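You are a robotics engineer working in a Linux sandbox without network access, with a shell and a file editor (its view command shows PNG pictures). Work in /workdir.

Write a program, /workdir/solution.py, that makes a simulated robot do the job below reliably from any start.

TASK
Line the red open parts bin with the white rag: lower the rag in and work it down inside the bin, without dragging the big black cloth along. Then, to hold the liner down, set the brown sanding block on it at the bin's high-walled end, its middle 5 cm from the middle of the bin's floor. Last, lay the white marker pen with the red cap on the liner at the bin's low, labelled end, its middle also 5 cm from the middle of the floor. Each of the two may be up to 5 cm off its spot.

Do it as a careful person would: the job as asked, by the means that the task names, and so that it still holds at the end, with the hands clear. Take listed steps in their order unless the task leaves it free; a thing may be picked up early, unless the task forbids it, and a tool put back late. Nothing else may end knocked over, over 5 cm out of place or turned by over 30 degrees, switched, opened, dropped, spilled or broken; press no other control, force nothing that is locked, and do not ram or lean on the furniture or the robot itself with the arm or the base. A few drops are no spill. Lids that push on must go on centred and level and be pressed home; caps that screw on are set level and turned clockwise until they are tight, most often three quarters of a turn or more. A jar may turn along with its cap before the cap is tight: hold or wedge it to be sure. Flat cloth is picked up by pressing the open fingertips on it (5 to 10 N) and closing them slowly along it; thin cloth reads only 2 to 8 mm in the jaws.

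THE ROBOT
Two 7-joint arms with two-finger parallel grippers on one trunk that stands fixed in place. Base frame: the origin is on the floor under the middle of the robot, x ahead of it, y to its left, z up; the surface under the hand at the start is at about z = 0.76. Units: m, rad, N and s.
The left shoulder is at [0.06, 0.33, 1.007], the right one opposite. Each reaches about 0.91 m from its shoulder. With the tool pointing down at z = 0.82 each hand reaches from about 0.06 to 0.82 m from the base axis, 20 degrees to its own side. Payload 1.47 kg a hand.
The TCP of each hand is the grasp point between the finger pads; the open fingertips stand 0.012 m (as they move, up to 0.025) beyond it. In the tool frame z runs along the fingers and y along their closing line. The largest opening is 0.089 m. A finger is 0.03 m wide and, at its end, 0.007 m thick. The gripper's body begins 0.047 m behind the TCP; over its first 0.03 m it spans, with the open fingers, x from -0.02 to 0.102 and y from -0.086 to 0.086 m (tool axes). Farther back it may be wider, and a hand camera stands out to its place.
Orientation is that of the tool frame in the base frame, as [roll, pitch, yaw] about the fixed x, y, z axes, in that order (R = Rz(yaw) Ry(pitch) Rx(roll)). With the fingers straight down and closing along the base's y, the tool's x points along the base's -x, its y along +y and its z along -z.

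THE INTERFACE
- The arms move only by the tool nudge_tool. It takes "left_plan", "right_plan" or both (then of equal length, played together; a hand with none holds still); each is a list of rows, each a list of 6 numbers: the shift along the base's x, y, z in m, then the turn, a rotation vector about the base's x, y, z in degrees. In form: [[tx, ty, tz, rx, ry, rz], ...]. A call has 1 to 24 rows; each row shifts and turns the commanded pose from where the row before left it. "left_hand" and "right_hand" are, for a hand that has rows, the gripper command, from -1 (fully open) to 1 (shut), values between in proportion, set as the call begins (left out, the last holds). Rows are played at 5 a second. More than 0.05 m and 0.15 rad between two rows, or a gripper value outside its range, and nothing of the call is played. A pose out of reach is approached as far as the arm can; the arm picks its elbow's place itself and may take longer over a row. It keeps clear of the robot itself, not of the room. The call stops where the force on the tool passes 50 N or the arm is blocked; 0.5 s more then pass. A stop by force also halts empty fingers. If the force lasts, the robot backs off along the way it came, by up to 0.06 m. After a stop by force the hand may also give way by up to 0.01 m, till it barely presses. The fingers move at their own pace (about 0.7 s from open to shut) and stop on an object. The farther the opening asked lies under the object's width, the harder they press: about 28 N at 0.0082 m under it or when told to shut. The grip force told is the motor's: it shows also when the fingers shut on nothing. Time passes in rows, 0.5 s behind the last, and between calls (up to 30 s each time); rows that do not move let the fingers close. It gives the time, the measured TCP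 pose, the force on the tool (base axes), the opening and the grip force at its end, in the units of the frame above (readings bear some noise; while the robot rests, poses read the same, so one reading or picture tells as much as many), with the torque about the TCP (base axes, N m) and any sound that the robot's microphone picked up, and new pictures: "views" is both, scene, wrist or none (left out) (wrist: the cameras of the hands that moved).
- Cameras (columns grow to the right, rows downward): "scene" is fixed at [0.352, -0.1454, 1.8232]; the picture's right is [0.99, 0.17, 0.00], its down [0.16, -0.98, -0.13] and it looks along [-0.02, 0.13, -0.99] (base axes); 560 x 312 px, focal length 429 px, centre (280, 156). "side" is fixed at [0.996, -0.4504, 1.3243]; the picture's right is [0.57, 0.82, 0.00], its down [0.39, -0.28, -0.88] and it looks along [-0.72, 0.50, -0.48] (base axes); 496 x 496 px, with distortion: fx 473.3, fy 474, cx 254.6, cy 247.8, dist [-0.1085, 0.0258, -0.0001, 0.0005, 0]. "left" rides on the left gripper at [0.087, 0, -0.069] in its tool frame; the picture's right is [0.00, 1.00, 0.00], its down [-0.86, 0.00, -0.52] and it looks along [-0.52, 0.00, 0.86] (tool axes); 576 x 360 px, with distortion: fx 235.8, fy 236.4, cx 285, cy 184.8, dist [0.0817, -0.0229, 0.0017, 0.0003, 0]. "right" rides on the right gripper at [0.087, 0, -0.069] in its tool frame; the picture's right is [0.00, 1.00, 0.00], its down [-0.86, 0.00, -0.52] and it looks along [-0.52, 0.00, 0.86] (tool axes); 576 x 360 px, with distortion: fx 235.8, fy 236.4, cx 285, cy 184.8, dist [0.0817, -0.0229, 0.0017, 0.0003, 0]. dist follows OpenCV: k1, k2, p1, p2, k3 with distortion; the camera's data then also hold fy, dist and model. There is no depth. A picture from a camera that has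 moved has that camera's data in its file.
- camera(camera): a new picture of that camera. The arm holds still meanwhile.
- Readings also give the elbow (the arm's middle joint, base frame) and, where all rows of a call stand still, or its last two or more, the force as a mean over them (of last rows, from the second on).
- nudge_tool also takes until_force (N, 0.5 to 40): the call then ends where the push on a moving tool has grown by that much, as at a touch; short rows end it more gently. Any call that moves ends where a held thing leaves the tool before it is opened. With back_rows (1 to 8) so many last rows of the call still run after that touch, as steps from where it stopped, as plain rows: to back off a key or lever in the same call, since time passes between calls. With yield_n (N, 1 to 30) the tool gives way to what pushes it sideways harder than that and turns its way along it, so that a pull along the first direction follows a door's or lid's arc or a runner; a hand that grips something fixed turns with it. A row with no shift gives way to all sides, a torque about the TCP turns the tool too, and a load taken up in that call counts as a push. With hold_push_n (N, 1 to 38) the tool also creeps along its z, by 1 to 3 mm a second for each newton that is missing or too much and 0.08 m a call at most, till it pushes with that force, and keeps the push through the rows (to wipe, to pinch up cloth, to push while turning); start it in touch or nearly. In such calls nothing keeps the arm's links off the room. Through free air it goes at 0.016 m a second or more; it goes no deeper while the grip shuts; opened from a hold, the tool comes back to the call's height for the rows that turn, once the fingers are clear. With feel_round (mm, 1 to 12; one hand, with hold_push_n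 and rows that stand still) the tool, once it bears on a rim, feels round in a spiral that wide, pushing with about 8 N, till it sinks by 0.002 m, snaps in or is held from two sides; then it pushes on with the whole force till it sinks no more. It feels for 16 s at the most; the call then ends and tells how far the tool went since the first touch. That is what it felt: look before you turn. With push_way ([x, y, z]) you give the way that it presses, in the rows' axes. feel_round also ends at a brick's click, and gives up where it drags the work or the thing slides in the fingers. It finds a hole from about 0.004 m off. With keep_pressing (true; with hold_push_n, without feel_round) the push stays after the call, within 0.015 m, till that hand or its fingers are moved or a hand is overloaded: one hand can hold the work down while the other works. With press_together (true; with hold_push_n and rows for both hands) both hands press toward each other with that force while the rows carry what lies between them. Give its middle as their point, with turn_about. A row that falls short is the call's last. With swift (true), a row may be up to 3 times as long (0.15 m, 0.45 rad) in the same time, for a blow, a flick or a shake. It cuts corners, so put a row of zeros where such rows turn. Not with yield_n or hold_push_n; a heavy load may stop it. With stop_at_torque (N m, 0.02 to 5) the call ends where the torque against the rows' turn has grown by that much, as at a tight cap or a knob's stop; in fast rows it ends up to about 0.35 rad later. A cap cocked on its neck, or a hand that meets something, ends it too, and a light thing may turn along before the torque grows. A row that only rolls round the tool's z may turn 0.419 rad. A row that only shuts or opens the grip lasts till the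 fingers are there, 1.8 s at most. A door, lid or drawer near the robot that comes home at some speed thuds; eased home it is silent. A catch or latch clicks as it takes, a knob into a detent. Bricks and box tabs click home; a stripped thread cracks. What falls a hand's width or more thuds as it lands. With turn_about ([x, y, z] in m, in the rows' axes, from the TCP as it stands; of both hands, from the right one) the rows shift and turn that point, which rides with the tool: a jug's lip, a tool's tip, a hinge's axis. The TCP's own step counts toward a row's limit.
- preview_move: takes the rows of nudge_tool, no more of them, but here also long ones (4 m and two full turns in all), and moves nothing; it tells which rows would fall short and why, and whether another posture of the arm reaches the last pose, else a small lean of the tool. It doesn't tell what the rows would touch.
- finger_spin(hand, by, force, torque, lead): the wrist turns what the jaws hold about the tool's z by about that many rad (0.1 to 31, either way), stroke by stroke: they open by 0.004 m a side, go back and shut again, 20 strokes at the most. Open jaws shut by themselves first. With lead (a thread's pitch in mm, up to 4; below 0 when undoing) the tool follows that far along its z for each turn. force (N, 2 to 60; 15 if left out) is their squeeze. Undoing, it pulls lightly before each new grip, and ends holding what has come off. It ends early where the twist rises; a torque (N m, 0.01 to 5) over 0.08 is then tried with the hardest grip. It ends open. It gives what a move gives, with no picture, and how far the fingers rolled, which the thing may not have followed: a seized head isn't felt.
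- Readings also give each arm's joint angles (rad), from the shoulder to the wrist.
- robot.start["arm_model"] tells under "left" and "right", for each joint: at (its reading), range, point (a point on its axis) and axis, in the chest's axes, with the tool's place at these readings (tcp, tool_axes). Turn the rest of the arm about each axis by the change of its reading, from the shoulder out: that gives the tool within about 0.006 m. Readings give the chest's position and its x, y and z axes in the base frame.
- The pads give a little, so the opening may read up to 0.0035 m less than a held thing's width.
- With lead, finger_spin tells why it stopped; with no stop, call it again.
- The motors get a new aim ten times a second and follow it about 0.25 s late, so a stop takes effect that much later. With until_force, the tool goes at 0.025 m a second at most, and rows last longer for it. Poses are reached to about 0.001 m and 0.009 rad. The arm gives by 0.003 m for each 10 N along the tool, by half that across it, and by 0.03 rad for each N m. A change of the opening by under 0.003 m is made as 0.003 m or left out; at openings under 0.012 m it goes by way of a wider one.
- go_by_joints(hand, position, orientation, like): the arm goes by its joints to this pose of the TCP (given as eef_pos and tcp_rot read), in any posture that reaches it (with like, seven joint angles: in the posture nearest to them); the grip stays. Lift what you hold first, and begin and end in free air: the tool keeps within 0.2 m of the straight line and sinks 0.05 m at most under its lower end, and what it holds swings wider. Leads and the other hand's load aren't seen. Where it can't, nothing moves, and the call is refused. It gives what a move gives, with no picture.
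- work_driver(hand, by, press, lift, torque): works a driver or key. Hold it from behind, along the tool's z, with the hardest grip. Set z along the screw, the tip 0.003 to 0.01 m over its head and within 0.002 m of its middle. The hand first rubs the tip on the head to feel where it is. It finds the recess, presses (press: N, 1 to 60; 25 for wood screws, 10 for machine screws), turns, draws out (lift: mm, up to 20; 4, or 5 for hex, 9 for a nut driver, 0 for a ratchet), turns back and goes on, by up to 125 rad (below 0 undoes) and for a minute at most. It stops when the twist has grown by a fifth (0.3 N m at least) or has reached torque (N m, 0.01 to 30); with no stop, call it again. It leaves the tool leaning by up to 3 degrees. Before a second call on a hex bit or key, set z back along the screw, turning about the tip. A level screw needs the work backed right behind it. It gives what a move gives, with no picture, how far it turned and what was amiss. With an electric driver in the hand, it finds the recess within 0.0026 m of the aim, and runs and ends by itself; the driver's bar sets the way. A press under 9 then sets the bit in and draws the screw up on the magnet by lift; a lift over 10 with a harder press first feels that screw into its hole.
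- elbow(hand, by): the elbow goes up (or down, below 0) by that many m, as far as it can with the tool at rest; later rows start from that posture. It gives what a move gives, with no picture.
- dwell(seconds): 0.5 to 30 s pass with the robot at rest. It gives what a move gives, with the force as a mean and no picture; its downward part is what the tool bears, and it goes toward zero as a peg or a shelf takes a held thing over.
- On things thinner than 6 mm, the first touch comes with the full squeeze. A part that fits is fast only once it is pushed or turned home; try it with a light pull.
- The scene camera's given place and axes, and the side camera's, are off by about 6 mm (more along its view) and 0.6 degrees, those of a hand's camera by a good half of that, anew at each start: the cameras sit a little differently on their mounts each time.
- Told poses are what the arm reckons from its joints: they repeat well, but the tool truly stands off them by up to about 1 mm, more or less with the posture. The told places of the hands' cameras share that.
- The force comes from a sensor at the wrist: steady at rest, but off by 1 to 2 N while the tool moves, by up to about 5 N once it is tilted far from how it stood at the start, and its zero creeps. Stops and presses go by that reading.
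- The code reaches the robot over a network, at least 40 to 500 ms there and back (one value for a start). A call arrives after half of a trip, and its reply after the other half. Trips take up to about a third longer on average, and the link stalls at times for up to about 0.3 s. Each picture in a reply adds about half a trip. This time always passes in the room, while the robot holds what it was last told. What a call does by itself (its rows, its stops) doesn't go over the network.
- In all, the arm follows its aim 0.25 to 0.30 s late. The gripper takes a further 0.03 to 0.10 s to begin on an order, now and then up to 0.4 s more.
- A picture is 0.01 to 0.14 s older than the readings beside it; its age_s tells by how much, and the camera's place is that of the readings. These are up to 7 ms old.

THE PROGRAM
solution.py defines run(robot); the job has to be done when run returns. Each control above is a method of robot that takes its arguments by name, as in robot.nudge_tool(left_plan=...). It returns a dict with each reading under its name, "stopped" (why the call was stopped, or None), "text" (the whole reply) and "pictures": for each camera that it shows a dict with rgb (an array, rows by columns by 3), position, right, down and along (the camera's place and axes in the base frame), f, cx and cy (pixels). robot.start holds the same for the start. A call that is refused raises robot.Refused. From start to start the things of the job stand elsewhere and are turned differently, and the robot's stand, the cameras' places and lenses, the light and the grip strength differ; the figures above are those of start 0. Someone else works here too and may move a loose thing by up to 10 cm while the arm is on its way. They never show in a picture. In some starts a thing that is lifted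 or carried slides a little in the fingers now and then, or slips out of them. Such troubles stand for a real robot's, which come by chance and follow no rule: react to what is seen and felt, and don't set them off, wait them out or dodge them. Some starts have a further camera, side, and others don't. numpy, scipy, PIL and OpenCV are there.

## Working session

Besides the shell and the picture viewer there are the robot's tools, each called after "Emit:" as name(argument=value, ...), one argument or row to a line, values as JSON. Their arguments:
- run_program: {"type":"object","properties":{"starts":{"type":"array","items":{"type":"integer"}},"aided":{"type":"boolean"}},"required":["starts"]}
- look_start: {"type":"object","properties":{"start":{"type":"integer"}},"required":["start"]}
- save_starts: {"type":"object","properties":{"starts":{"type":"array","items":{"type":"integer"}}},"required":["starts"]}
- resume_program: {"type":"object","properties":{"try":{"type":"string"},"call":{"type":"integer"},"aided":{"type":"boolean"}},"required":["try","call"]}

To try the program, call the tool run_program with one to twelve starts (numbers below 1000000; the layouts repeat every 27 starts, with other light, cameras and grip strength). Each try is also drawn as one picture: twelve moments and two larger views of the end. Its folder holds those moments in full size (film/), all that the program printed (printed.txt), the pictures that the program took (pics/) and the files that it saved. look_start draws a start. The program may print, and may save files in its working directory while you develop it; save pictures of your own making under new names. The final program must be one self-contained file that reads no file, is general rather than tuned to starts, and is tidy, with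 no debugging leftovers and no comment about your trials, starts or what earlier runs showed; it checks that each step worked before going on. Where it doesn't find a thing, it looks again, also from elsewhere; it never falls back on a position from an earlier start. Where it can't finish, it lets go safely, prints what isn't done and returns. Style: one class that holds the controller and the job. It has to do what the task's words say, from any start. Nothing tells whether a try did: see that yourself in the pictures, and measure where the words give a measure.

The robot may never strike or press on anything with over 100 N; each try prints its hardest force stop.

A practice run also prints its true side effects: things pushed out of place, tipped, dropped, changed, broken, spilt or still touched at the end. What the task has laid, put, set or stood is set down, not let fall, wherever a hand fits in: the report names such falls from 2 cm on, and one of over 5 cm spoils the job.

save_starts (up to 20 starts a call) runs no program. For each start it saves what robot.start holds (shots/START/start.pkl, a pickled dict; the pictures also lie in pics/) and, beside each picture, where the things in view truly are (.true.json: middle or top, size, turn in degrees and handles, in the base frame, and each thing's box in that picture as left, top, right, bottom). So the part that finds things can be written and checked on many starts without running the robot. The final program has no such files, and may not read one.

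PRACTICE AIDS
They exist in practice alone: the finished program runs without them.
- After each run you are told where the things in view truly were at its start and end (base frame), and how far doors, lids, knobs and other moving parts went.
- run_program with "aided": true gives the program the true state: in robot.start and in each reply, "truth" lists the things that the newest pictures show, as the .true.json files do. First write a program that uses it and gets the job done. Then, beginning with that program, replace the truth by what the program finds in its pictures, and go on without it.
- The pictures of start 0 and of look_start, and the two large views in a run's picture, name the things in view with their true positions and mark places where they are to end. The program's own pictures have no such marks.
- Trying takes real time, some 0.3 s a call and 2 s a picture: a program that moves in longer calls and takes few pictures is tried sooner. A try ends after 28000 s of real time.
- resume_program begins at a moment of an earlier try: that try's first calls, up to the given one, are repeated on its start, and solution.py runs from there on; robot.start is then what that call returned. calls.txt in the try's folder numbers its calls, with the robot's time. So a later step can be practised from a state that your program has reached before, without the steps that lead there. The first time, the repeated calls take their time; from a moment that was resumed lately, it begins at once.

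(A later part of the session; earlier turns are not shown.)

```bash
cd /workdir && sed -n 1,480p dev/prog.py
```

```text
"""Lines the red parts bin with the white rag and weighs the liner down with the block and the pen.

Poses are 4 x 4 matrices in the base frame, angles are in degrees. A thing's frame lies under its
middle; in the bin's frame x runs across the bin and y toward its high wall. A hand's heading is
the direction in which its camera stands out, and its lean raises that camera.
"""
import itertools

import cv2
import numpy as np
from scipy.spatial.transform import Rotation

TABLE = 0.76
FLOOR = TABLE + 0.007               # top of the liner in the bin
CLEAR = TABLE + 0.19                # TCP height at which hand and load pass over everything
RIM, LOW_RIM = 0.125, 0.066
HALF_WIDTH, HALF_LENGTH = 0.075, 0.1175

SHOULDER = {"left": np.array([0.06, 0.33, 1.007]), "right": np.array([0.06, -0.33, 1.007])}
CAMERA = np.array([0.087, 0.0, -0.069])
FINGERS_DOWN = np.diag([1.0, -1.0, -1.0])
UP = np.array([0.0, 0.0, 1.0])
OPEN, SHUT, TOGETHER = 0.0889, 0.0, 0.004
LEAN = 20.0
STILL = [0.0] * 6

PINCH_GAP, PINCH_DEPTH = 0.045, 0.045
# The fingertips' way in the bin's frame. The hanging rag is drawn in over the low wall, along the
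# floor to the high wall, and its corner is then brought back and down.
LAYING_PATH = [(0.02, -0.15, 0.41), (0.02, -0.15, 0.29), (0.02, -0.09, 0.22), (0.01, -0.02, 0.16),
               (-0.01, 0.08, 0.14), (-0.02, 0.11, 0.14), (-0.02, 0.075, 0.14), (-0.02, 0.05, 0.075)]


# ---------------------------------------------------------------- geometry

def wrap(angle):
    return (angle + 180.0) % 360.0 - 180.0


def direction(angle):
    return np.array([np.cos(np.radians(angle)), np.sin(np.radians(angle)), 0.0])


def bearing(vector):
    return np.degrees(np.arctan2(vector[1], vector[0]))


def frame(position=(0, 0, 0), yaw=0.0, lean=0.0, roll=0.0):
    pose = np.eye(4)
    pose[:3, :3] = Rotation.from_euler("ZXY", [yaw, roll, -lean], degrees=True).as_matrix()
    pose[:3, 3] = position
    return pose


def carried(pose, points):
    return np.asarray(points, float) @ pose[:3, :3].T + pose[:3, 3]


def at_height(pose, z):
    return frame((z - pose[2, 3]) * UP) @ pose


def apart(a, b):
    """The level distance between two poses."""
    return np.linalg.norm(a[:2, 3] - b[:2, 3])


def box(low, high):
    return np.array(list(itertools.product(*zip(low, high))))


def strand(corners, spacing=0.007):
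    """Points along the line through the corners."""
    corners = np.asarray(corners, float)
    return np.vstack([np.linspace(a, b, int(np.linalg.norm(b - a) / spacing) + 2)
                      for a, b in zip(corners, corners[1:])])


def clearance(points, obstacles):
    """The least distance of the points from the obstacles, below 0 inside one.

    An obstacle is an upright prism: (pose, low corner, high corner, top, radius added all round).
    """
    least = np.inf
    for pose, low, high, top, radius in obstacles:
        local = (points - pose[:3, 3]) @ pose[:3, :3]
        over = np.maximum(low - local[:, :2], local[:, :2] - high)
        beside = np.hypot(*np.maximum(over, 0).T) + np.minimum(over.max(axis=1), 0) - radius
        over = np.array([beside, local[:, 2] - top])
        least = min(least, np.min(np.hypot(*np.maximum(over, 0)) + np.minimum(over.max(axis=0), 0)))
    return least


# ---------------------------------------------------------------- the hand

def finger_reach(gap):
    """How far the fingertips stand beyond the TCP at this opening."""
    return np.sqrt(0.055 ** 2 - (0.0355 - (OPEN - gap) / 2) ** 2) - 0.030


def finger_edge(gap):
    """One edge of a finger and its linkage in the tool frame, from the pad to the body."""
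    tip, pad = finger_reach(gap), gap / 2
    crank = np.arcsin((0.0355 - (OPEN - gap) / 2) / 0.055) + np.radians(28)
    knuckle = (0.007, 0.035 + 0.056 * np.sin(crank), -0.091 + 0.056 * np.cos(crank))
    return np.array([(0.012, pad, tip - 0.046), (0.016, pad, tip), (0.016, pad + 0.007, tip),
                     (0.016, pad + 0.013, tip - 0.012), (0.012, pad + 0.017, tip - 0.046),
                     knuckle, (0.007, 0.05, -0.09)])


def hand_points(gap):
    """Points on the outer edges of the gripper and its camera, in the tool frame."""
    body = [(0.02, 0.0, -0.047), (0.02, 0.05, -0.047), (0.027, 0.05, -0.09), (0.034, 0.04, -0.155)]
    camera = [(0.035, 0.013, -0.125), (0.078, 0.013, -0.079), (0.099, 0.013, -0.067),
              (0.112, 0.013, -0.087), (0.092, 0.013, -0.1)]
    housing = [(-0.03, 0.016, -0.083), (-0.056, 0.016, -0.083), (-0.056, 0.016, -0.12)]
    quarter = np.vstack([strand(finger_edge(gap)), strand(body)])
    half = np.vstack([quarter, quarter * (-1, 1, 1), strand(camera), strand(housing)])
    return np.vstack([half, half * (1, -1, 1)])


def hand_pose(point, heading, lean=0.0, roll=0.0, anchor=(0.0, 0.0, 0.0)):
    """The tool pose that has the anchor, a point in the tool frame, at the point."""
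    pose = frame(point, heading, lean, roll)
    pose[:3, :3] = pose[:3, :3] @ FINGERS_DOWN
    return pose @ frame(-np.asarray(anchor))


def tips_at(point, gap, heading, lean=0.0, roll=0.0):
    return hand_pose(point, heading, lean, roll, finger_reach(gap) * UP)


def hand_angles(pose):
    """Heading, lean and roll of a tool pose."""
    heading, roll, pitch = Rotation.from_matrix(pose[:3, :3] @ FINGERS_DOWN).as_euler("ZXY", True)
    return np.array([heading, -pitch, roll])


# ---------------------------------------------------------------- pictures

def ramp(values, low, high):
    return np.clip((values - low) / (high - low), 0.0, 1.0)


def square(size):
    return np.ones((size, size), np.uint8)


def project(view, points):
    local = (np.asarray(points, float) - view["position"]) @ view["axes"]
    return local[..., :2] / np.maximum(local[..., 2:], 0.01) * view["focal"] + view["centre"]


def paint(image, pixels):
    """Fills the convex hull of the pixels with ones."""
    cv2.fillConvexPoly(image, cv2.convexHull(np.round(pixels * 16).astype(np.int32)), 1, shift=4)


def silhouette(view, pieces, pose):
    mask = np.zeros(view["rgb"].shape[:2], np.uint8)
    for piece in pieces:
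        paint(mask, project(view, carried(pose, piece)))
    return mask


def make_view(picture, offset=0.0, tool=None, gap=None):
    """A picture without distortion, with maps of how much each pixel has of the job's colours."""
    focal = np.array([picture["f"], picture.get("fy", picture["f"])])
    centre = np.array([picture["cx"], picture["cy"]])
    lens = np.array([[focal[0], 0, centre[0]], [0, focal[1], centre[1]], [0, 0, 1]])
    distortion = np.array(picture.get("dist", np.zeros(5)), float)
    rgb = cv2.GaussianBlur(np.asarray(picture["rgb"], np.float32), (3, 3), 0.6)
    view = {"position": np.array(picture["position"]) - offset, "focal": focal, "centre": centre,
            "axes": np.array([picture["right"], picture["down"], picture["along"]]).T,
            "rgb": cv2.undistort(rgb, lens, distortion)}
    seen = cv2.undistort(np.ones(rgb.shape[:2], np.float32), lens, distortion) > 0.99
    if tool is not None:
        edge = finger_edge(gap)[:-1]
        finger = np.vstack([edge, edge * (-1, 1, 1)])
        seen &= cv2.dilate(silhouette(view, [finger, finger * (1, -1, 1)], tool), square(13)) == 0
    r, g, b = cv2.split(view["rgb"])
    warm, yellow = (r - g) / (r + g + 20), (g - b) / (g + b + 20)
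    view["seen"] = seen.astype(np.float32)
    view["red"] = ramp(warm - np.maximum(yellow, 0), 0.13, 0.25) * ramp(r - g, 15, 30)
    view["brown"] = ramp(yellow - 0.15 * warm, 0.05, 0.09)
    view["cork"] = ramp(yellow - 0.6 * warm, 0.03, 0.06) * ramp(warm, 0.0, 0.04) * ramp(g, 40, 70)
    view["white"] = ramp(np.minimum(g, b), 110, 150) * (1 - ramp(np.abs(warm + yellow), 0.1, 0.18))
    view["blue"] = ramp(-warm - yellow, 0.18, 0.28)
    return view


def sample(view, image, points):
    """The image's values where the points, a list or a grid of them, appear."""
    pixels = project(view, points).astype(np.float32)
    grid = pixels if pixels.ndim == 3 else pixels[None]
    values = cv2.remap(image, grid[..., 0], grid[..., 1], cv2.INTER_LINEAR)
    return values if pixels.ndim == 3 else values[0]


def level_grid(middle, half, z, cell):
    """A square grid of points on the level z. Its columns run along x, its rows along y."""
    steps = np.arange(-half, half, cell)
    x, y = np.meshgrid(middle[0] + steps, middle[1] + steps)
    return np.dstack([x, y, np.full_like(x, z)])


def strongest(response):
    return np.unravel_index(np.argmax(response), response.shape)


# ---------------------------------------------------------------- the rigid things

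def bin_faces():
    """The floor and the four walls, which lean out a little, each as its corners."""
    def corner(x, y, z):
        inset = 0.004 * (1 - z / RIM)
        return x * (HALF_WIDTH - inset), y * (HALF_LENGTH - inset), z

    def wall(a, b, top):
        return np.array([corner(*end, z) for end in (a, b) for z in (0.0, top)])

    floor = np.array([corner(x, y, 0.0) for x in (-1, 1) for y in (-1, 1)])
    return [floor, wall((-1, -1), (-1, 1), RIM), wall((1, -1), (1, 1), RIM),
            wall((-1, 1), (1, 1), RIM), wall((-1, -1), (1, -1), LOW_RIM)]


def rod(start, end, radius=0.009):
    return np.array([(x, *(radius * direction(angle)[:2] + (0, radius)))
                     for x in (start, end) for angle in range(0, 360, 45)])


# "shape" holds the convex pieces that show in each colour. For the things that go into the bin,
# "spot" is their place along it, "hold" where the fingertips take them (ahead of the middle, above
# the underside), "jaws" the ways to come down on them (opening, sidestep, roll), and "release" how
# far the fingers open to let go.
BIN = {"name": "red bin", "size": np.array([2 * HALF_WIDTH, 2 * HALF_LENGTH, RIM]),
       "shape": {"red": bin_faces()}}
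BLOCK = {"name": "sanding block", "size": np.array([0.11, 0.062, 0.03]),
         "shape": {"cork": [box((-0.055, -0.031, 0.0), (0.055, 0.031, 0.03))]},
         "spot": 0.05, "hold": (0.025, 0.012), "release": 0.007,
         "jaws": [(0.086, 0, 0), (0.076, 0, 0), (0.086, 0.007, 0), (0.086, -0.007, 0)]}
PEN = {"name": "marker pen", "size": np.array([0.135, 0.017, 0.018]),
       "shape": {"red": [rod(0.0155, 0.0675, 0.0095), rod(-0.0675, -0.0595)],
                 "white": [rod(-0.0595, 0.0155)]},
       "spot": -0.05, "hold": (0.02, 0.0105), "release": 0.011,
       "jaws": [(0.05, 0, 0), (0.032, 0, 0), (0.032, 0, 14), (0.032, 0, -14)]}

# The finest steps (x, y, z, yaw) in fitting a thing that lies on a level or is in the fingers.
ON_LEVEL = np.array([(5, 0, 0, 0), (0, 5, 0, 0), (0, 0, 0, 3), (0, 3, 0, 3), (0, 3, 0, -3),
                     (5, 0, 0, 3), (5, 0, 0, -3)]) * (1e-4, 1e-4, 1e-4, 0.1)
LENGTHWISE = ON_LEVEL[:1]


def solid(thing, pose):
    half = thing["size"][:2] / 2
    return pose, -half, half, thing["size"][2], 0.0


def bin_walls(pose):
    """The obstacles for a hand that works inside the bin."""
    x, y, post = HALF_WIDTH - 0.005, HALF_LENGTH - 0.0065, HALF_WIDTH - 0.014
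    return [(pose, low, high, top, 0.0) for low, high, top in (
        ((x, -0.2), (0.2, 0.2), RIM), ((-0.2, -0.2), (-x, 0.2), RIM), ((-x, y), (x, 0.3), RIM),
        ((-x, -0.3), (x, -y), LOW_RIM), ((post, -0.2), (x, -y), RIM), ((-x, -0.2), (-post, -y), RIM))]


def sander(view, middle):
    """The obstacles of the air sander (pad, blue dome, motor), if it stands near the middle."""
    cell = 0.004
    ground = level_grid(middle, 0.25, TABLE + 0.025, cell)
    radius = np.linalg.norm(level_grid((0, 0), 20.5 * cell, 0.0, cell) + cell / 2 * (1 - UP), axis=2)
    dome = ((radius > 0.04) & (radius < 0.062)) * 1.0
    kernel = (dome - (radius > 0.064)) / dome.sum()
    response = cv2.filter2D(sample(view, view["blue"], ground), -1, kernel)
    if response.max() < 0.15:
        return []
    pose = at_height(frame(ground[strongest(response)]), TABLE)
    return [(pose, (0, 0), (0, 0), top, radius)
            for top, radius in ((0.02, 0.075), (0.04, 0.062), (0.112, 0.04))]


def evidence(view, thing):
    """For each colour of the thing: 1 where a pixel has it, -1 where not, 0 where it can't tell."""
    known = view["seen"]
    if thing is BIN:
        known = known * (1 - np.maximum(view["white"], view["cork"]))
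    return {colour: (2 * view[colour] - 1) * known for colour in thing["shape"]}


def covered(view, image, pieces, pose):
    """The image's sum over the outline of the pieces, and that outline's area."""
    outlines = [project(view, carried(pose, piece)) for piece in pieces]
    every = np.vstack(outlines)
    low = np.maximum(np.floor(every.min(axis=0)).astype(int), 0)
    high = np.minimum(np.ceil(every.max(axis=0)).astype(int) + 1, image.shape[::-1])
    if (high <= low).any():
        return 0.0, 0
    mask = np.zeros((high - low)[::-1], np.uint8)
    for outline in outlines:
        paint(mask, outline - low)
    area = cv2.countNonZero(mask)
    return cv2.mean(image[low[1]:high[1], low[0]:high[0]], mask)[0] * area, area


def settle(view, maps, thing, pose, moves):
    """Moves the thing by ever smaller steps till it covers its colours best: (score, pose)."""
    def score(trial):
        return sum(covered(view, maps[colour], pieces, trial)[0]
                   for colour, pieces in thing["shape"].items())

    best = score(pose)
    for size in (16, 8, 4, 2, 1):
        steps = [frame(step[:3], step[3]) for step in size * np.vstack([moves, -moves])]
        improved = True
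        while improved:
            improved = False
            for step in steps:
                value = score(pose @ step)
                if value > best:
                    best, pose, improved = value, pose @ step, True
    return best, pose


def likely_poses(view, maps, thing, middle, half):
    """The poses around the middle where the thing, seen from above, suits the picture best."""
    cell, contrast = (0.008, 0.2) if thing is BIN else (0.003, 0.7)
    reach = int(np.linalg.norm(thing["size"][:2]) / 2 / cell) + 6
    ground = level_grid(middle, half, middle[2] + 0.75 * thing["size"][2], cell)
    plans = {colour: sample(view, image, ground) for colour, image in maps.items()}
    found = []
    for yaw in range(0, 360 if thing is PEN else 180, 10):
        response = 0.0
        for colour, plan in plans.items():
            inside = np.zeros((2 * reach + 1,) * 2, np.uint8)
            for piece in thing["shape"][colour]:
                paint(inside, carried(frame(yaw=yaw), piece)[:, :2] / cell + reach)
            ring = cv2.dilate(inside, square(9)) - cv2.dilate(inside, square(3))
            kernel = inside / inside.sum() - contrast * ring / ring.sum()
            response = response + cv2.filter2D(plan, -1, kernel, borderType=cv2.BORDER_CONSTANT)
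        found.append((response.max(), frame((*ground[strongest(response)][:2], middle[2]), yaw)))
    found.sort(key=lambda item: -item[0])
    return [pose for _, pose in found[:3]]


def match(view, maps, thing, pose):
    """How the picture bears a pose out: the thing's share in sight, its colour on and around it."""
    sight, on, around = [], [], []
    for colour, pieces in thing["shape"].items():
        points = carried(pose, np.vstack([strand(piece) for piece in pieces]))
        sight.append(sample(view, view["seen"], points).mean())
        total, _ = covered(view, maps[colour], pieces, pose)
        weight, _ = covered(view, np.abs(maps[colour]), pieces, pose)
        on.append(0.5 + 0.5 * total / max(weight, 1.0))
        grown = [np.vstack([piece + shift for shift in box((-0.012, -0.012, 0), (0.012, 0.012, 0))])
                 for piece in pieces]
        inner, inner_area = covered(view, view[colour], pieces, pose)
        outer, outer_area = covered(view, view[colour], grown, pose)
        around.append((outer - inner) / max(outer_area - inner_area, 1))
    return min(sight), min(on), min(around)


def locate(view, thing, middle, half, before=None):
    """The pose of the thing within half of the middle and on its level, or None.

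    Given its pose before, the bin is taken to still face about the same way.
    """
    maps = evidence(view, thing)
    poses = likely_poses(view, maps, thing, middle, half)
    if thing is BIN:
        poses += [pose @ frame(yaw=180) for pose in poses]
        if before is not None:
            poses = [before] + [pose for pose in poses if pose[:3, 0] @ before[:3, 0] > 0]
    fits = [settle(view, maps, thing, pose, ON_LEVEL) for pose in poses]
    pose = max(fits, key=lambda fit: fit[0])[1]
    sight, on, around = match(view, maps, thing, pose)
    return pose if sight > 0.6 and on > (0.75 if thing is BIN else 0.6) and around < 0.35 else None


def by_the_bin(view, pose, inside):
    """The view for seeking a thing inside the bin, in its red shade, or outside, off its label."""
    mask = silhouette(view, BIN["shape"]["red"], pose)
    if not inside:
        return {**view, "seen": view["seen"] * (1 - mask)}
    return {**view, "cork": view["brown"] * mask,
            "white": (1 - np.maximum(view["red"], view["brown"])) * mask}


# ---------------------------------------------------------------- the rag

def blobs(mask):
    count, labels = cv2.connectedComponents(mask.astype(np.uint8))
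    return [labels == label for label in range(1, count)]


def cells_from(mask):
    """How many cells each cell lies outside the mask, below 0 inside it."""
    outside, inside = (cv2.distanceTransform(part.astype(np.uint8), cv2.DIST_L2, 5)
                       for part in (~mask, mask))
    return np.minimum(outside, sum(mask.shape)) - inside


def locate_rag(view, middle, half):
    """The rag on the table, if all of it is in sight, else None.

    Gives its centre, its sharpest corner, its points, and for each of those how deep it lies in
    the rag and how far from the black cloth, whose hidden edge is taken to run straight.
    """
    cell = 0.003
    ground = level_grid(middle, half, TABLE + 0.004, cell)
    r, g, b = cv2.split(sample(view, view["rgb"], ground))
    seen = sample(view, view["seen"], ground) > 0.99
    light = np.minimum(g, b) * seen * (r < 1.25 * b)
    pale = (light > max(0.62 * np.percentile(light, 99.5), 110)).astype(np.uint8)
    cut_off = cv2.dilate(np.pad(~seen[1:-1, 1:-1], 1, constant_values=1).astype(np.uint8), square(5))
    found = []
    for core in blobs(cv2.morphologyEx(pale, cv2.MORPH_OPEN, square(9))):
        whole = cv2.dilate(core.astype(np.uint8), square(25)) * pale
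        whole = max(blobs(cv2.morphologyEx(whole, cv2.MORPH_OPEN, square(3))), key=np.sum)
        if 0.007 < whole.sum() * cell ** 2 < 0.06 and not cut_off[whole].any():
            found.append(whole)
    if not found:
        return None
    rag = max(found, key=np.sum)
    points, outside = ground[rag], cells_from(rag) * cell
    corners = points[cv2.convexHull(points[:, :2].astype(np.float32), returnPoints=False)[:, 0]]
    tip = min(corners, key=lambda corner: np.sum(np.linalg.norm(points - corner, axis=1) < 0.08))
    tint = cv2.blur((b - r) / (b + r + 1), (3, 3))
    black = (tint > np.median(tint[rag])) & seen & (pale == 0) & (outside > 0.008) & (outside < 0.04)
    black = cv2.morphologyEx(black.astype(np.uint8), cv2.MORPH_OPEN, square(5))
    if black.any():
        paint(black, np.argwhere(black)[:, ::-1])
    return {"centre": points.mean(axis=0), "tip": tip, "points": points, "depth": -outside[rag],
            "bare": cells_from(black > 0)[rag] * cell}


def liner_in(view, pose):
    """Points on the bin's floor, whether the rag covers each, and points where it crosses the rim."""
    floor = level_grid((0, 0), 0.105, FLOOR - TABLE, 0.006).reshape(-1, 3) + (0.003, 0.003, 0)
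    floor = floor[np.abs(floor[:, 0]) < 0.062]
    floor = floor[sample(view, view["seen"], carried(pose, floor)) > 0.5]
    x, y = HALF_WIDTH - 0.003, HALF_LENGTH - 0.003
    rim = np.vstack([strand([(-x, -y, RIM), (-x, y, RIM), (x, y, RIM), (x, -y, RIM)], 0.004),
                     strand([(-0.055, -y, LOW_RIM), (0.055, -y, LOW_RIM)], 0.004)])
    red = sample(view, view["red"], carried(pose, floor))
    crossing = sample(view, cv2.erode(view["white"] * view["seen"], square(3)), carried(pose, rim))
    return floor, red < 0.5, rim[crossing > 0.3]


# ---------------------------------------------------------------- the controller and the job

class BinLiner:
    """Does the job, with one hand at a time. A step that can't be finished raises RuntimeError."""

    def __init__(self, robot):
        self.robot = robot
        self.state = robot.start
        self.hand = "left"
        self.camera_offsets = {}
        self.view = None
        self.poses = {}
        self.rag_centre = None

    # -- readings

    @property
    def tool(self):
        pose = frame(self.state[self.hand + "_eef_pos"])
        pose[:3, :3] = Rotation.from_euler("xyz", self.state[self.hand + "_tcp_rot"]).as_matrix()
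        return pose

    @property
    def gap(self):
        return self.state[self.hand + "_finger_gap"]

    @property
    def bin(self):
        return self.poses.get(BIN["name"])

    def outward(self, point):
        """The heading from the shoulder to the point: the middle of the wrist's range there."""
```

```bash
cd /workdir && sed -n 481,1000p dev/prog.py
```

```text
        return bearing(point - SHOULDER[self.hand])

    def twist(self, tool):
        """How far the wrist is turned from the middle of its range in this pose."""
        return wrap(hand_angles(tool)[0] - self.outward(tool[:3, 3]))

    # -- motion

    def play(self, rows, gap=None, **options):
        """Plays the rows while the fingers go to the gap. False if that was stopped."""
        if gap is not None:
            options[self.hand + "_hand"] = float(np.clip(1 - 2 * gap / OPEN, -1, 1))
        for first in range(0, len(rows), 24):
            options[self.hand + "_plan"] = rows[first:first + 24]
            self.state = self.robot.nudge_tool(**options)
            if self.state["stopped"]:
                return False
        return True

    def rows(self, goals, step, turn):
        """Rows through the goals. The wrist turns the way that keeps it within its range."""
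        pose, rows = self.tool, []
        angles = hand_angles(pose)
        wrist = np.degrees(self.state[self.hand + "_joint angles"][6])
        expected = self.outward(pose[:3, 3]) + wrist * np.sign(SHOULDER[self.hand][1])
        angles[0] = expected + wrap(angles[0] - expected)
        for goal in goals:
            end = hand_angles(goal)
            end[0] = self.outward(goal[:3, 3]) + self.twist(goal)
            count = 1 + int(max(np.linalg.norm(goal[:3, 3] - pose[:3, 3]) / step,
                                np.abs(end - angles).sum() / turn))
            for point, between in zip(np.linspace(pose[:3, 3], goal[:3, 3], count + 1)[1:],
                                      np.linspace(angles, end, count + 1)[1:]):
                after = hand_pose(point, *between)
                rotation = Rotation.from_matrix(after[:3, :3] @ pose[:3, :3].T).as_rotvec(True)
                rows.append([float(value) for value in (*(point - pose[:3, 3]), *rotation)])
                pose = after
            angles = end
        return rows

    def move(self, *goals, step=0.04, gap=None):
        return self.play(self.rows(goals, step, 8.0) + [STILL], gap)

    def creep(self, goal, force):
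        """Goes slowly toward the goal. False if the tool met that force on the way."""
        return self.play(self.rows([goal], 0.0075, 2.0), until_force=force)

    def grip(self, gap):
        self.play([STILL] * 2, gap)

    def rise(self):
        """Goes straight up till the hand clears everything on the table."""
        return self.tool[2, 3] > CLEAR - 0.01 or self.move(at_height(self.tool, CLEAR), step=0.02)

    def travel(self, goal, gap=None, step=0.04):
        return self.rise() and self.move(goal, step=step, gap=gap)

    def reaches(self, *goals):
        rows = self.rows([at_height(self.tool, max(self.tool[2, 3], CLEAR)), *goals], 0.25, 60.0)
        return "fall short" not in self.robot.preview_move(**{self.hand + "_plan": rows})["text"]

    def within_reach(self, tool):
        """The pose, tilted outward about the fingertips as far as the arm's length demands."""
        tips = carried(tool, finger_reach(SHUT) * UP)
        hinge = np.cross(direction(self.outward(tips)), UP)
        for angle in range(0, 45, 2):
            tilt = np.eye(4)
            tilt[:3, :3] = Rotation.from_rotvec(angle * hinge, True).as_matrix()
            tilted = frame(tips) @ tilt @ frame(-tips) @ tool
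            shoulder = carried(np.linalg.inv(tilted), SHOULDER[self.hand])
            if np.hypot(np.hypot(*shoulder[:2]) - 0.076, shoulder[2] + 0.247) < 0.625:
                break
        return tilted

    def best(self, options):
        """The best of the options (merit, tool pose, ...) that the arm reaches from above."""
        def cost(option):
            return 2e-4 * max(abs(self.twist(option[1])) - 120, 0) - option[0]

        failed = []
        for option in sorted(options, key=cost):
            angles = hand_angles(option[1])
            if abs(self.twist(option[1])) > 168 or any(
                    np.abs(wrap(angles - other)).max() < 9 for other in failed):
                continue
            if self.reaches(at_height(option[1], CLEAR), option[1]):
                return option
            failed.append(angles)
        return None

    def park(self):
        side = np.sign(SHOULDER[self.hand][1])
        self.travel(hand_pose((0.32, 0.52 * side, 1.12), 0.0, LEAN), OPEN)

    def change_hands(self):
        self.park()
        self.hand = "left" if self.hand == "right" else "right"

    def use_hand_for(self, point):
        """Changes hands if the other one is clearly nearer to the point."""
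        distances = {hand: np.linalg.norm(point - shoulder) for hand, shoulder in SHOULDER.items()}
        if distances[self.hand] > min(distances.values()) + 0.1:
            self.change_hands()
            if self.bin is not None and self.hand not in self.camera_offsets:
                self.calibrate()

    # -- looking

    def look(self, camera=None):
        """A new view from a fixed camera or, if none is named, from the working hand."""
        picture = self.robot.camera(camera=camera or self.hand)["pictures"][camera or self.hand]
        if camera:
            self.view = make_view(picture)
        else:
            offset = self.tool[:3, :3] @ self.camera_offsets.get(self.hand, np.zeros(3))
            self.view = make_view(picture, offset, self.tool, self.gap)
        return self.view

    def look_at(self, point, distance, heading=None, leans=(LEAN, 35, 50)):
        """A view of the point from that far away, with the open fingers beside it."""
        anchor = CAMERA + distance * np.array([-np.sin(0.33), 0.0, np.cos(0.33)])
        ahead = self.outward(point)
        turn = self.twist(self.tool) if heading is None else wrap(heading - ahead)
        for lean, share in itertools.product(leans, (1, 0.6, 0)):
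            pose = hand_pose(point, ahead + share * np.clip(turn, -135, 135), lean, anchor=anchor)
            if self.reaches(pose):
                self.travel(pose, OPEN)
                break
        return self.look()

    def searching_views(self):
        """One view of the work place after another, each with the middle of what it shows."""
        middle = np.array([0.5, 0.0, TABLE])
        yield self.look(), middle
        for camera in ("scene", "side"):
            if camera in self.robot.start["pictures"]:
                yield self.look(camera), middle
        for x, y in ((0.4, 0.0), (0.7, 0.0), (0.7, -0.3), (0.35, -0.35), (0.35, 0.3), (0.25, 0.0)):
            point = np.array([x, y, TABLE])
            self.use_hand_for(point)
            yield self.look_at(point, 0.5), point

    def in_bin(self, point):
        x, y, _ = carried(np.linalg.inv(self.bin), point)
        return abs(x) < HALF_WIDTH and abs(y) < HALF_LENGTH

    def spot(self, view, thing, middle, half):
        """Finds the block or the pen around the middle of the view and keeps its pose in mind."""
        inside = self.in_bin(middle)
        pose = locate(by_the_bin(view, self.bin, inside), thing,
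                      (*middle[:2], FLOOR if inside else TABLE), half)
        if pose is not None:
            self.poses[thing["name"]] = pose
        return pose

    def bin_stayed(self):
        """Measures the bin anew in the last view. False if it isn't seen where it was."""
        before = self.bin
        pose = locate(self.view, BIN, before[:3, 3], 0.25, before)
        if pose is None:
            return False
        self.poses[BIN["name"]] = pose
        return apart(pose, before) < 0.015 and pose[:3, 0] @ before[:3, 0] > 0.99

    def find_bin(self):
        """Finds the bin and measures its pose from straight above."""
        known = [self.bin] if self.bin is not None else []
        sought = (locate(view, BIN, middle, 0.5) for view, middle in self.searching_views())
        for guess in itertools.chain(known, sought):
            for _ in range(3):
                if guess is None:
                    break
                pose = locate(self.look_at(guess[:3, 3], 0.39), BIN, guess[:3, 3], 0.25, self.bin)
                if pose is not None and apart(pose, guess) < 0.03:
                    self.poses[BIN["name"]] = pose
                    return
                guess = pose
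        raise RuntimeError("the red bin is nowhere to be seen")

    def calibrate(self):
        """Learns from two opposite views of the bin how far off the hand's camera sits."""
        point, sights = self.bin[:3, 3], []
        first = 90 if self.twist(self.tool) > 0 else -90
        for turn in (first, -first):
            view = self.look_at(point, 0.36, self.outward(point) + turn)
            sights.append((self.tool, locate(view, BIN, point, 0.25, self.bin)))
        (tool, pose), (other_tool, other_pose) = sights
        self.camera_offsets[self.hand] = np.zeros(3)
        if pose is not None and other_pose is not None and apart(pose, other_pose) < 0.03:
            axes = frame(yaw=hand_angles(tool)[0]) - frame(yaw=hand_angles(other_tool)[0])
            error = np.linalg.lstsq(axes[:2, :2], (pose - other_pose)[:2, 3], rcond=None)[0]
            if np.linalg.norm(error) < 0.015:
                self.camera_offsets[self.hand] = hand_pose((0, 0, 0), 0, LEAN)[:2, :3].T @ error
        self.look()
        if not self.bin_stayed():
            self.find_bin()

    def find(self, thing):
        """Finds the block or the pen and measures its pose from straight above."""
        known = [self.poses[thing["name"]]] if thing["name"] in self.poses else []
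        sought = (self.spot(view, thing, *region) for view, middle in self.searching_views()
                  for region in ((middle + 0.3 * direction(0) * self.in_bin(middle), 0.6),
                                 (self.bin[:3, 3], 0.15)))
        for guess in itertools.chain(known, sought):
            for _ in range(3):
                if guess is None:
                    break
                self.use_hand_for(guess[:3, 3])
                self.look_at(guess[:3, 3], 0.35)
                self.bin_stayed()
                pose = self.spot(self.view, thing, guess[:3, 3], 0.2)
                if pose is not None and apart(pose, guess) < 0.04:
                    return pose
                guess = pose
        raise RuntimeError(f"the {thing['name']} is nowhere to be seen")

    def find_rag(self):
        """Finds the rag on the table and measures it from above."""
        known = [self.rag_centre] if self.rag_centre is not None else []
        sought = (locate_rag(view, middle, 0.6) for view, middle in self.searching_views())
        for guess in itertools.chain(known, (rag["centre"] for rag in sought if rag)):
            self.use_hand_for(guess)
            for distance, turn in ((0.42, 0), (0.5, 0), (0.42, 90), (0.42, -90)):
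                view = self.look_at(guess, distance, self.outward(guess) + turn, (30, 45))
                rag = locate_rag(view, guess, 0.36)
                if rag:
                    self.rag_centre = rag["centre"]
                    return rag
        raise RuntimeError("the white rag is nowhere to be seen")

    def obstacles(self, point, but=None):
        """What a hand that works at the point has to keep clear of."""
        others = [solid(thing, self.poses[thing["name"]]) for thing in (BLOCK, PEN)
                  if thing is not but and thing["name"] in self.poses]
        return others + (bin_walls(self.bin) if self.in_bin(point) else [solid(BIN, self.bin)])

    # -- the rag

    def press(self, point, shift=(0, 0, 0), force=3.0, but=None):
        """Presses the closed fingertips down at the point and draws them along by the shift."""
        obstacles, gripper = self.obstacles(point, but), hand_points(TOGETHER)
        present, options = hand_angles(self.tool)[0], []
        for turn, lean in itertools.product(range(0, 360, 15), (0, 10, LEAN)):
            heading = bearing(self.bin[:3, 0]) + turn
            tool = hand_pose(point, heading, lean,
                             anchor=(-0.016 if lean else 0.0, 0.0, finger_reach(TOGETHER)))
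            room = min(clearance(carried(tool, gripper) + end, obstacles) for end in (0, shift))
            if room > 0.002:
                effort = 1e-4 * lean + 1e-5 * abs(wrap(heading - present))
                options.append((min(room, 0.015) - effort, tool))
        plan = self.best(options)
        if plan is None:
            return
        tool = plan[1]
        self.travel(at_height(tool, CLEAR), TOGETHER)
        self.creep(at_height(tool, tool[2, 3] - 0.015), force)
        if self.tool[2, 3] < tool[2, 3] + 0.02 and np.any(shift):
            rows = self.rows([frame(shift) @ self.tool], 0.006, 2.0)
            self.play([STILL] * 2 + rows, hold_push_n=force, push_way=[0, 0, -1])
        self.rise()

    def slide_rag(self, rag, along, needed):
        """Slides the rag sideways off the black cloth, pressing where it lies on the bare bench."""
        points, across = rag["points"], np.cross(UP, along)
        across = across * np.sign(np.cov(points @ across, rag["bare"])[0, 1])
        usable = (rag["depth"] > 0.014) & (np.abs((points - rag["centre"]) @ along + 0.06) < 0.012)
        if usable.any():
            self.press(points[usable][np.argmax(rag["bare"][usable])], needed * across, 4.0)

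    def holds_rag(self):
        return 0.0008 < self.gap < 0.02

    def lift_rag(self, may_slide):
        """One try to lift the rag by its sharpest corner.

        Gives the side (90 or -90) on which the camera then stands from the rag, or None.
        """
        rag = self.find_rag()
        axis = bearing(rag["centre"] - rag["tip"])
        point = rag["tip"] + PINCH_DEPTH * direction(axis)
        bare = rag["bare"][np.argmin(np.linalg.norm(rag["points"] - point, axis=1))]
        if bare < 0.027 and may_slide:
            self.slide_rag(rag, direction(axis), min(0.056 - bare, 0.08))
            return None
        options = []
        for side, roll in itertools.product((90, -90), (0, 6, -6)):
            tool = self.within_reach(tips_at(point, PINCH_GAP, axis + side, 0, roll))
            room = clearance(carried(tool, hand_points(PINCH_GAP)), self.obstacles(point))
            strain = max(abs(self.twist(self.laying_pose(place, side))) for place in LAYING_PATH)
            if room > 0.002:
                merit = min(room, 0.008) - 1e-3 * abs(roll) - 3e-4 * max(strain - 110, 0)
                options.append((merit, tool, side))
        plan = self.best(options)
        if plan is None:
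            raise RuntimeError("there is no room to take hold of the rag")
        _, tool, side = plan
        self.travel(self.within_reach(at_height(tool, CLEAR)), PINCH_GAP)
        self.creep(at_height(tool, tool[2, 3] - 0.02), 4.0)
        if self.tool[2, 3] > tool[2, 3] + 0.012:
            return None
        self.play([STILL] * 2, hold_push_n=5.0)
        self.play([STILL] * 2, SHUT, hold_push_n=5.0)
        self.move(at_height(self.tool, self.tool[2, 3] + 0.015), step=0.005)
        free = self.creep(at_height(self.tool, self.tool[2, 3] + 0.06), 2.5)
        if free and self.holds_rag():
            top = TABLE + LAYING_PATH[0][2] + finger_reach(SHUT)
            self.move(*[self.within_reach(at_height(tool, z)) for z in (CLEAR + 0.05, top)], step=0.02)
            if self.holds_rag():
                return side
        elif self.holds_rag():
            self.creep(tool, 3.0)
        self.grip(PINCH_GAP)
        return None

    def laying_pose(self, place, side):
        heading = bearing(self.bin[:3, 1]) + side
        return self.within_reach(tips_at(carried(self.bin, place), SHUT, heading))

    def lay_rag(self, side):
        """Lays the hanging rag out in the bin, underside up."""
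        for _ in range(3):
            self.move(self.laying_pose(LAYING_PATH[0], side), step=0.03)
            self.look()
            if not self.holds_rag() or self.bin_stayed():
                break
        if self.holds_rag():
            self.move(*[self.laying_pose(place, side) for place in LAYING_PATH[1:-1]], step=0.015)
        if self.holds_rag():
            self.creep(self.laying_pose(LAYING_PATH[-1], side), 5.0)
        self.rag_centre = at_height(self.tool, TABLE)[:3, 3]
        self.grip(0.02)
        self.rise()

    def work_rag_down(self):
        """Spreads the rag, tucks it in and presses it down. False if it isn't in the bin."""
        spreads, pressed = 2, False
        for _ in range(10):
            self.find_bin()
            floor, lined, crossing = liner_in(self.view, self.bin)
            if lined.mean() < 0.2:
                return False
            spread = 2.2 * (floor * ~lined[:, None]).mean(axis=0) * (1, 1, 0)
            if len(crossing) > 2:
                shift, spreads = -0.6 * crossing.mean(axis=0) * (1, 1, 0), 0
            elif spreads and np.linalg.norm(spread) > 0.012:
                shift, spreads = spread, spreads - 1
            elif pressed:
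                return True
            else:
                for thing in (PEN, BLOCK):
                    self.press(carried(self.bin, (0, thing["spot"], FLOOR - TABLE)))
                pressed = True
                continue
            shift = np.clip(shift, (-0.02, -0.06, 0), (0.02, 0.06, 0))
            start = floor[lined][np.argmin(np.linalg.norm(floor[lined] + shift / 2, axis=1))]
            self.press(carried(self.bin, start), self.bin[:3, :3] @ shift)
            pressed = False
        raise RuntimeError("the rag keeps hanging over the bin's rim")

    def line_bin(self):
        for attempt in range(8):
            side = self.lift_rag(may_slide=attempt % 4 < 3)
            if side is not None:
                self.lay_rag(side)
                if self.work_rag_down():
                    return
        raise RuntimeError("the rag won't come into the bin")

    # -- the block and the pen

    def holds(self, thing):
        return abs(self.gap - thing["size"][1]) < 0.008

    def in_fingers(self, thing, held):
        """The thing's pose in the tool frame as the last view shows it, starting from held."""
        pose = settle(self.view, evidence(self.view, thing), thing, self.tool @ held, LENGTHWISE)[1]
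        return np.linalg.inv(self.tool) @ pose

    def grasps(self, thing, pose, hazards):
        """The clear ways to take the thing: (merit, tool pose, opening, its pose in the tool)."""
        obstacles = self.obstacles(pose[:3, 3], thing) + hazards
        (ahead, height), width = thing["hold"], thing["size"][1]
        options = []
        for end, (gap, sidestep, roll) in itertools.product((0, 180), thing["jaws"]):
            heading = bearing(pose[:3, 0]) + end
            point = pose[:3, 3] + ahead * direction(heading) + height * UP
            aside = sidestep * direction(heading + 90) + gap / 2 * abs(direction(roll)[1]) * UP
            tool = tips_at(point + aside, width, heading, LEAN, roll)
            room = clearance(carried(tool, hand_points(gap)), obstacles)
            if room > 0.001:
                merit = min(room, 0.012) + 0.2 * gap - 0.5 * abs(sidestep) - 3e-4 * abs(roll)
                held = np.linalg.inv(tips_at(point, width, heading, LEAN)) @ pose
                options.append((merit, tool, gap, held))
        return options

    def make_room(self, thing, pose, hazards):
        """Draws the thing to the nearest place where the fingers fit round it."""
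        for distance, angle in itertools.product((0.02, 0.035, 0.05, 0.07), range(0, 360, 30)):
            shift = distance * direction(angle)
            if self.in_bin(pose[:3, 3] + shift) == self.in_bin(pose[:3, 3]) and any(
                    option[0] > 0.01 + 0.2 * option[2]
                    for option in self.grasps(thing, frame(shift) @ pose, hazards)):
                self.press(pose[:3, 3] + thing["size"][2] * UP, shift, but=thing)
                return
        raise RuntimeError(f"there is no room to take hold of the {thing['name']}")

    def pick(self, thing):
        """One try to lift the thing. Gives its pose in the tool frame, or None."""
        pose = self.find(thing)
        hazards = sander(self.view, pose[:3, 3])
        plan = self.best(self.grasps(thing, pose, hazards))
        if plan is None:
            self.make_room(thing, pose, hazards)
            return None
        self.travel(at_height(plan[1], CLEAR), plan[2])
        before, pose = pose, self.spot(self.look(), thing, pose[:3, 3], 0.2)
        if pose is None or apart(pose, before) > 0.015:
            return None
        same_end = [option for option in self.grasps(thing, pose, hazards)
                    if option[1][:3, 0] @ plan[1][:3, 0] > 0]
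        _, tool, gap, held = max(same_end, key=lambda option: option[0], default=plan)
        self.move(at_height(tool, CLEAR), gap=gap)
        self.creep(tool, 4.0)
        if self.tool[2, 3] > tool[2, 3] + 0.008:
            return None
        self.grip(SHUT)
        if self.holds(thing):
            self.look()
            if np.linalg.norm((self.in_fingers(thing, held) - held)[:3, 3]) < 0.012:
                self.rise()
                if self.holds(thing):
                    return held
        self.grip(gap)
        return None

    def plan_setting(self, thing, held, margin):
        """(merit, tool pose, the thing's pose) for setting the thing down by its spot.

        The gripper only fits between the walls when it stands about diagonally to them.
        """
        obstacles = self.obstacles(self.bin[:3, 3], thing)
        gripper = hand_points(self.gap + thing["release"])
        outline = strand(box(-thing["size"] / 2, thing["size"] / 2) * (1, 1, 0))
        options = []
        for turn, slant, x, back in itertools.product(
                (0, 180), (38, 43, 48, 132, 137, 142), (-0.008, -0.004, 0, 0.004, 0.008),
                (-0.005, 0.0, 0.005, 0.01, 0.015, 0.02, 0.03)):
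            y = thing["spot"] - back * np.sign(thing["spot"])
            pose = self.bin @ frame((x, y, FLOOR - TABLE), turn + slant)
            tool = pose @ np.linalg.inv(held)
            room = min(clearance(carried(tool, gripper), obstacles),
                       clearance(carried(pose, outline), obstacles) + 0.002)
            if room > 0:
                effort = 0.15 * np.hypot(x, back) + 1e-5 * abs(self.twist(tool) - self.twist(self.tool))
                options.append((min(room, margin) - effort, tool, pose))
        plan = self.best(options)
        if plan is None:
            raise RuntimeError(f"there is no room in the bin for the {thing['name']}")
        return plan

    def set_down(self, thing, held):
        """Sets the held thing down on its spot in the bin. False if it left the fingers."""
        margin, measured = 0.01, False
        for _ in range(10):
            _, tool, pose = self.plan_setting(thing, held, margin)
            self.travel(at_height(tool, CLEAR), step=0.03)
            if not self.holds(thing):
                return False
            if not measured:
                self.look()
                measured, held = self.bin_stayed(), self.in_fingers(thing, held)
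                continue
            self.creep(at_height(tool, tool[2, 3] - 0.015), 3.5)
            if not self.holds(thing):
                return False
            if self.tool[2, 3] < tool[2, 3] + 0.025:
                self.poses[thing["name"]] = pose
                self.grip(self.gap + thing["release"])
                self.rise()
                return True
            margin, measured = margin + 0.004, False
        raise RuntimeError(f"the {thing['name']} doesn't go down into the bin")

    def off_spot(self, thing):
        """How far the thing lies from its spot in the bin, or None if it isn't seen there."""
        for distance in (0.33, 0.39):
            self.look_at(carried(self.bin, (0, thing["spot"], 0)), distance)
            self.bin_stayed()
            spot = self.bin @ frame((0, thing["spot"], 0))
            pose = self.spot(self.view, thing, spot[:3, 3], 0.18)
            if pose is not None:
                return apart(pose, spot)
        return None

    def put_in(self, thing):
        for _ in range(10):
            held = self.pick(thing)
            if held is None:
                continue
            if not self.set_down(thing, held):
                self.poses[thing["name"]] = at_height(self.tool @ held, TABLE)
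                continue
            off = self.off_spot(thing)
            if off is None or off < 0.04:
                print(f"The {thing['name']} lies", off, "from its spot.")
                return
        raise RuntimeError(f"the {thing['name']} won't stay on its spot")

    # -- the job

    def prepare(self):
        self.change_hands()
        self.find_bin()
        self.calibrate()

    def run(self):
        steps = [("finding the bin", self.prepare), ("lining the bin", self.line_bin),
                 ("setting the block on the liner", lambda: self.put_in(BLOCK)),
                 ("laying the pen on the liner", lambda: self.put_in(PEN))]
        try:
```

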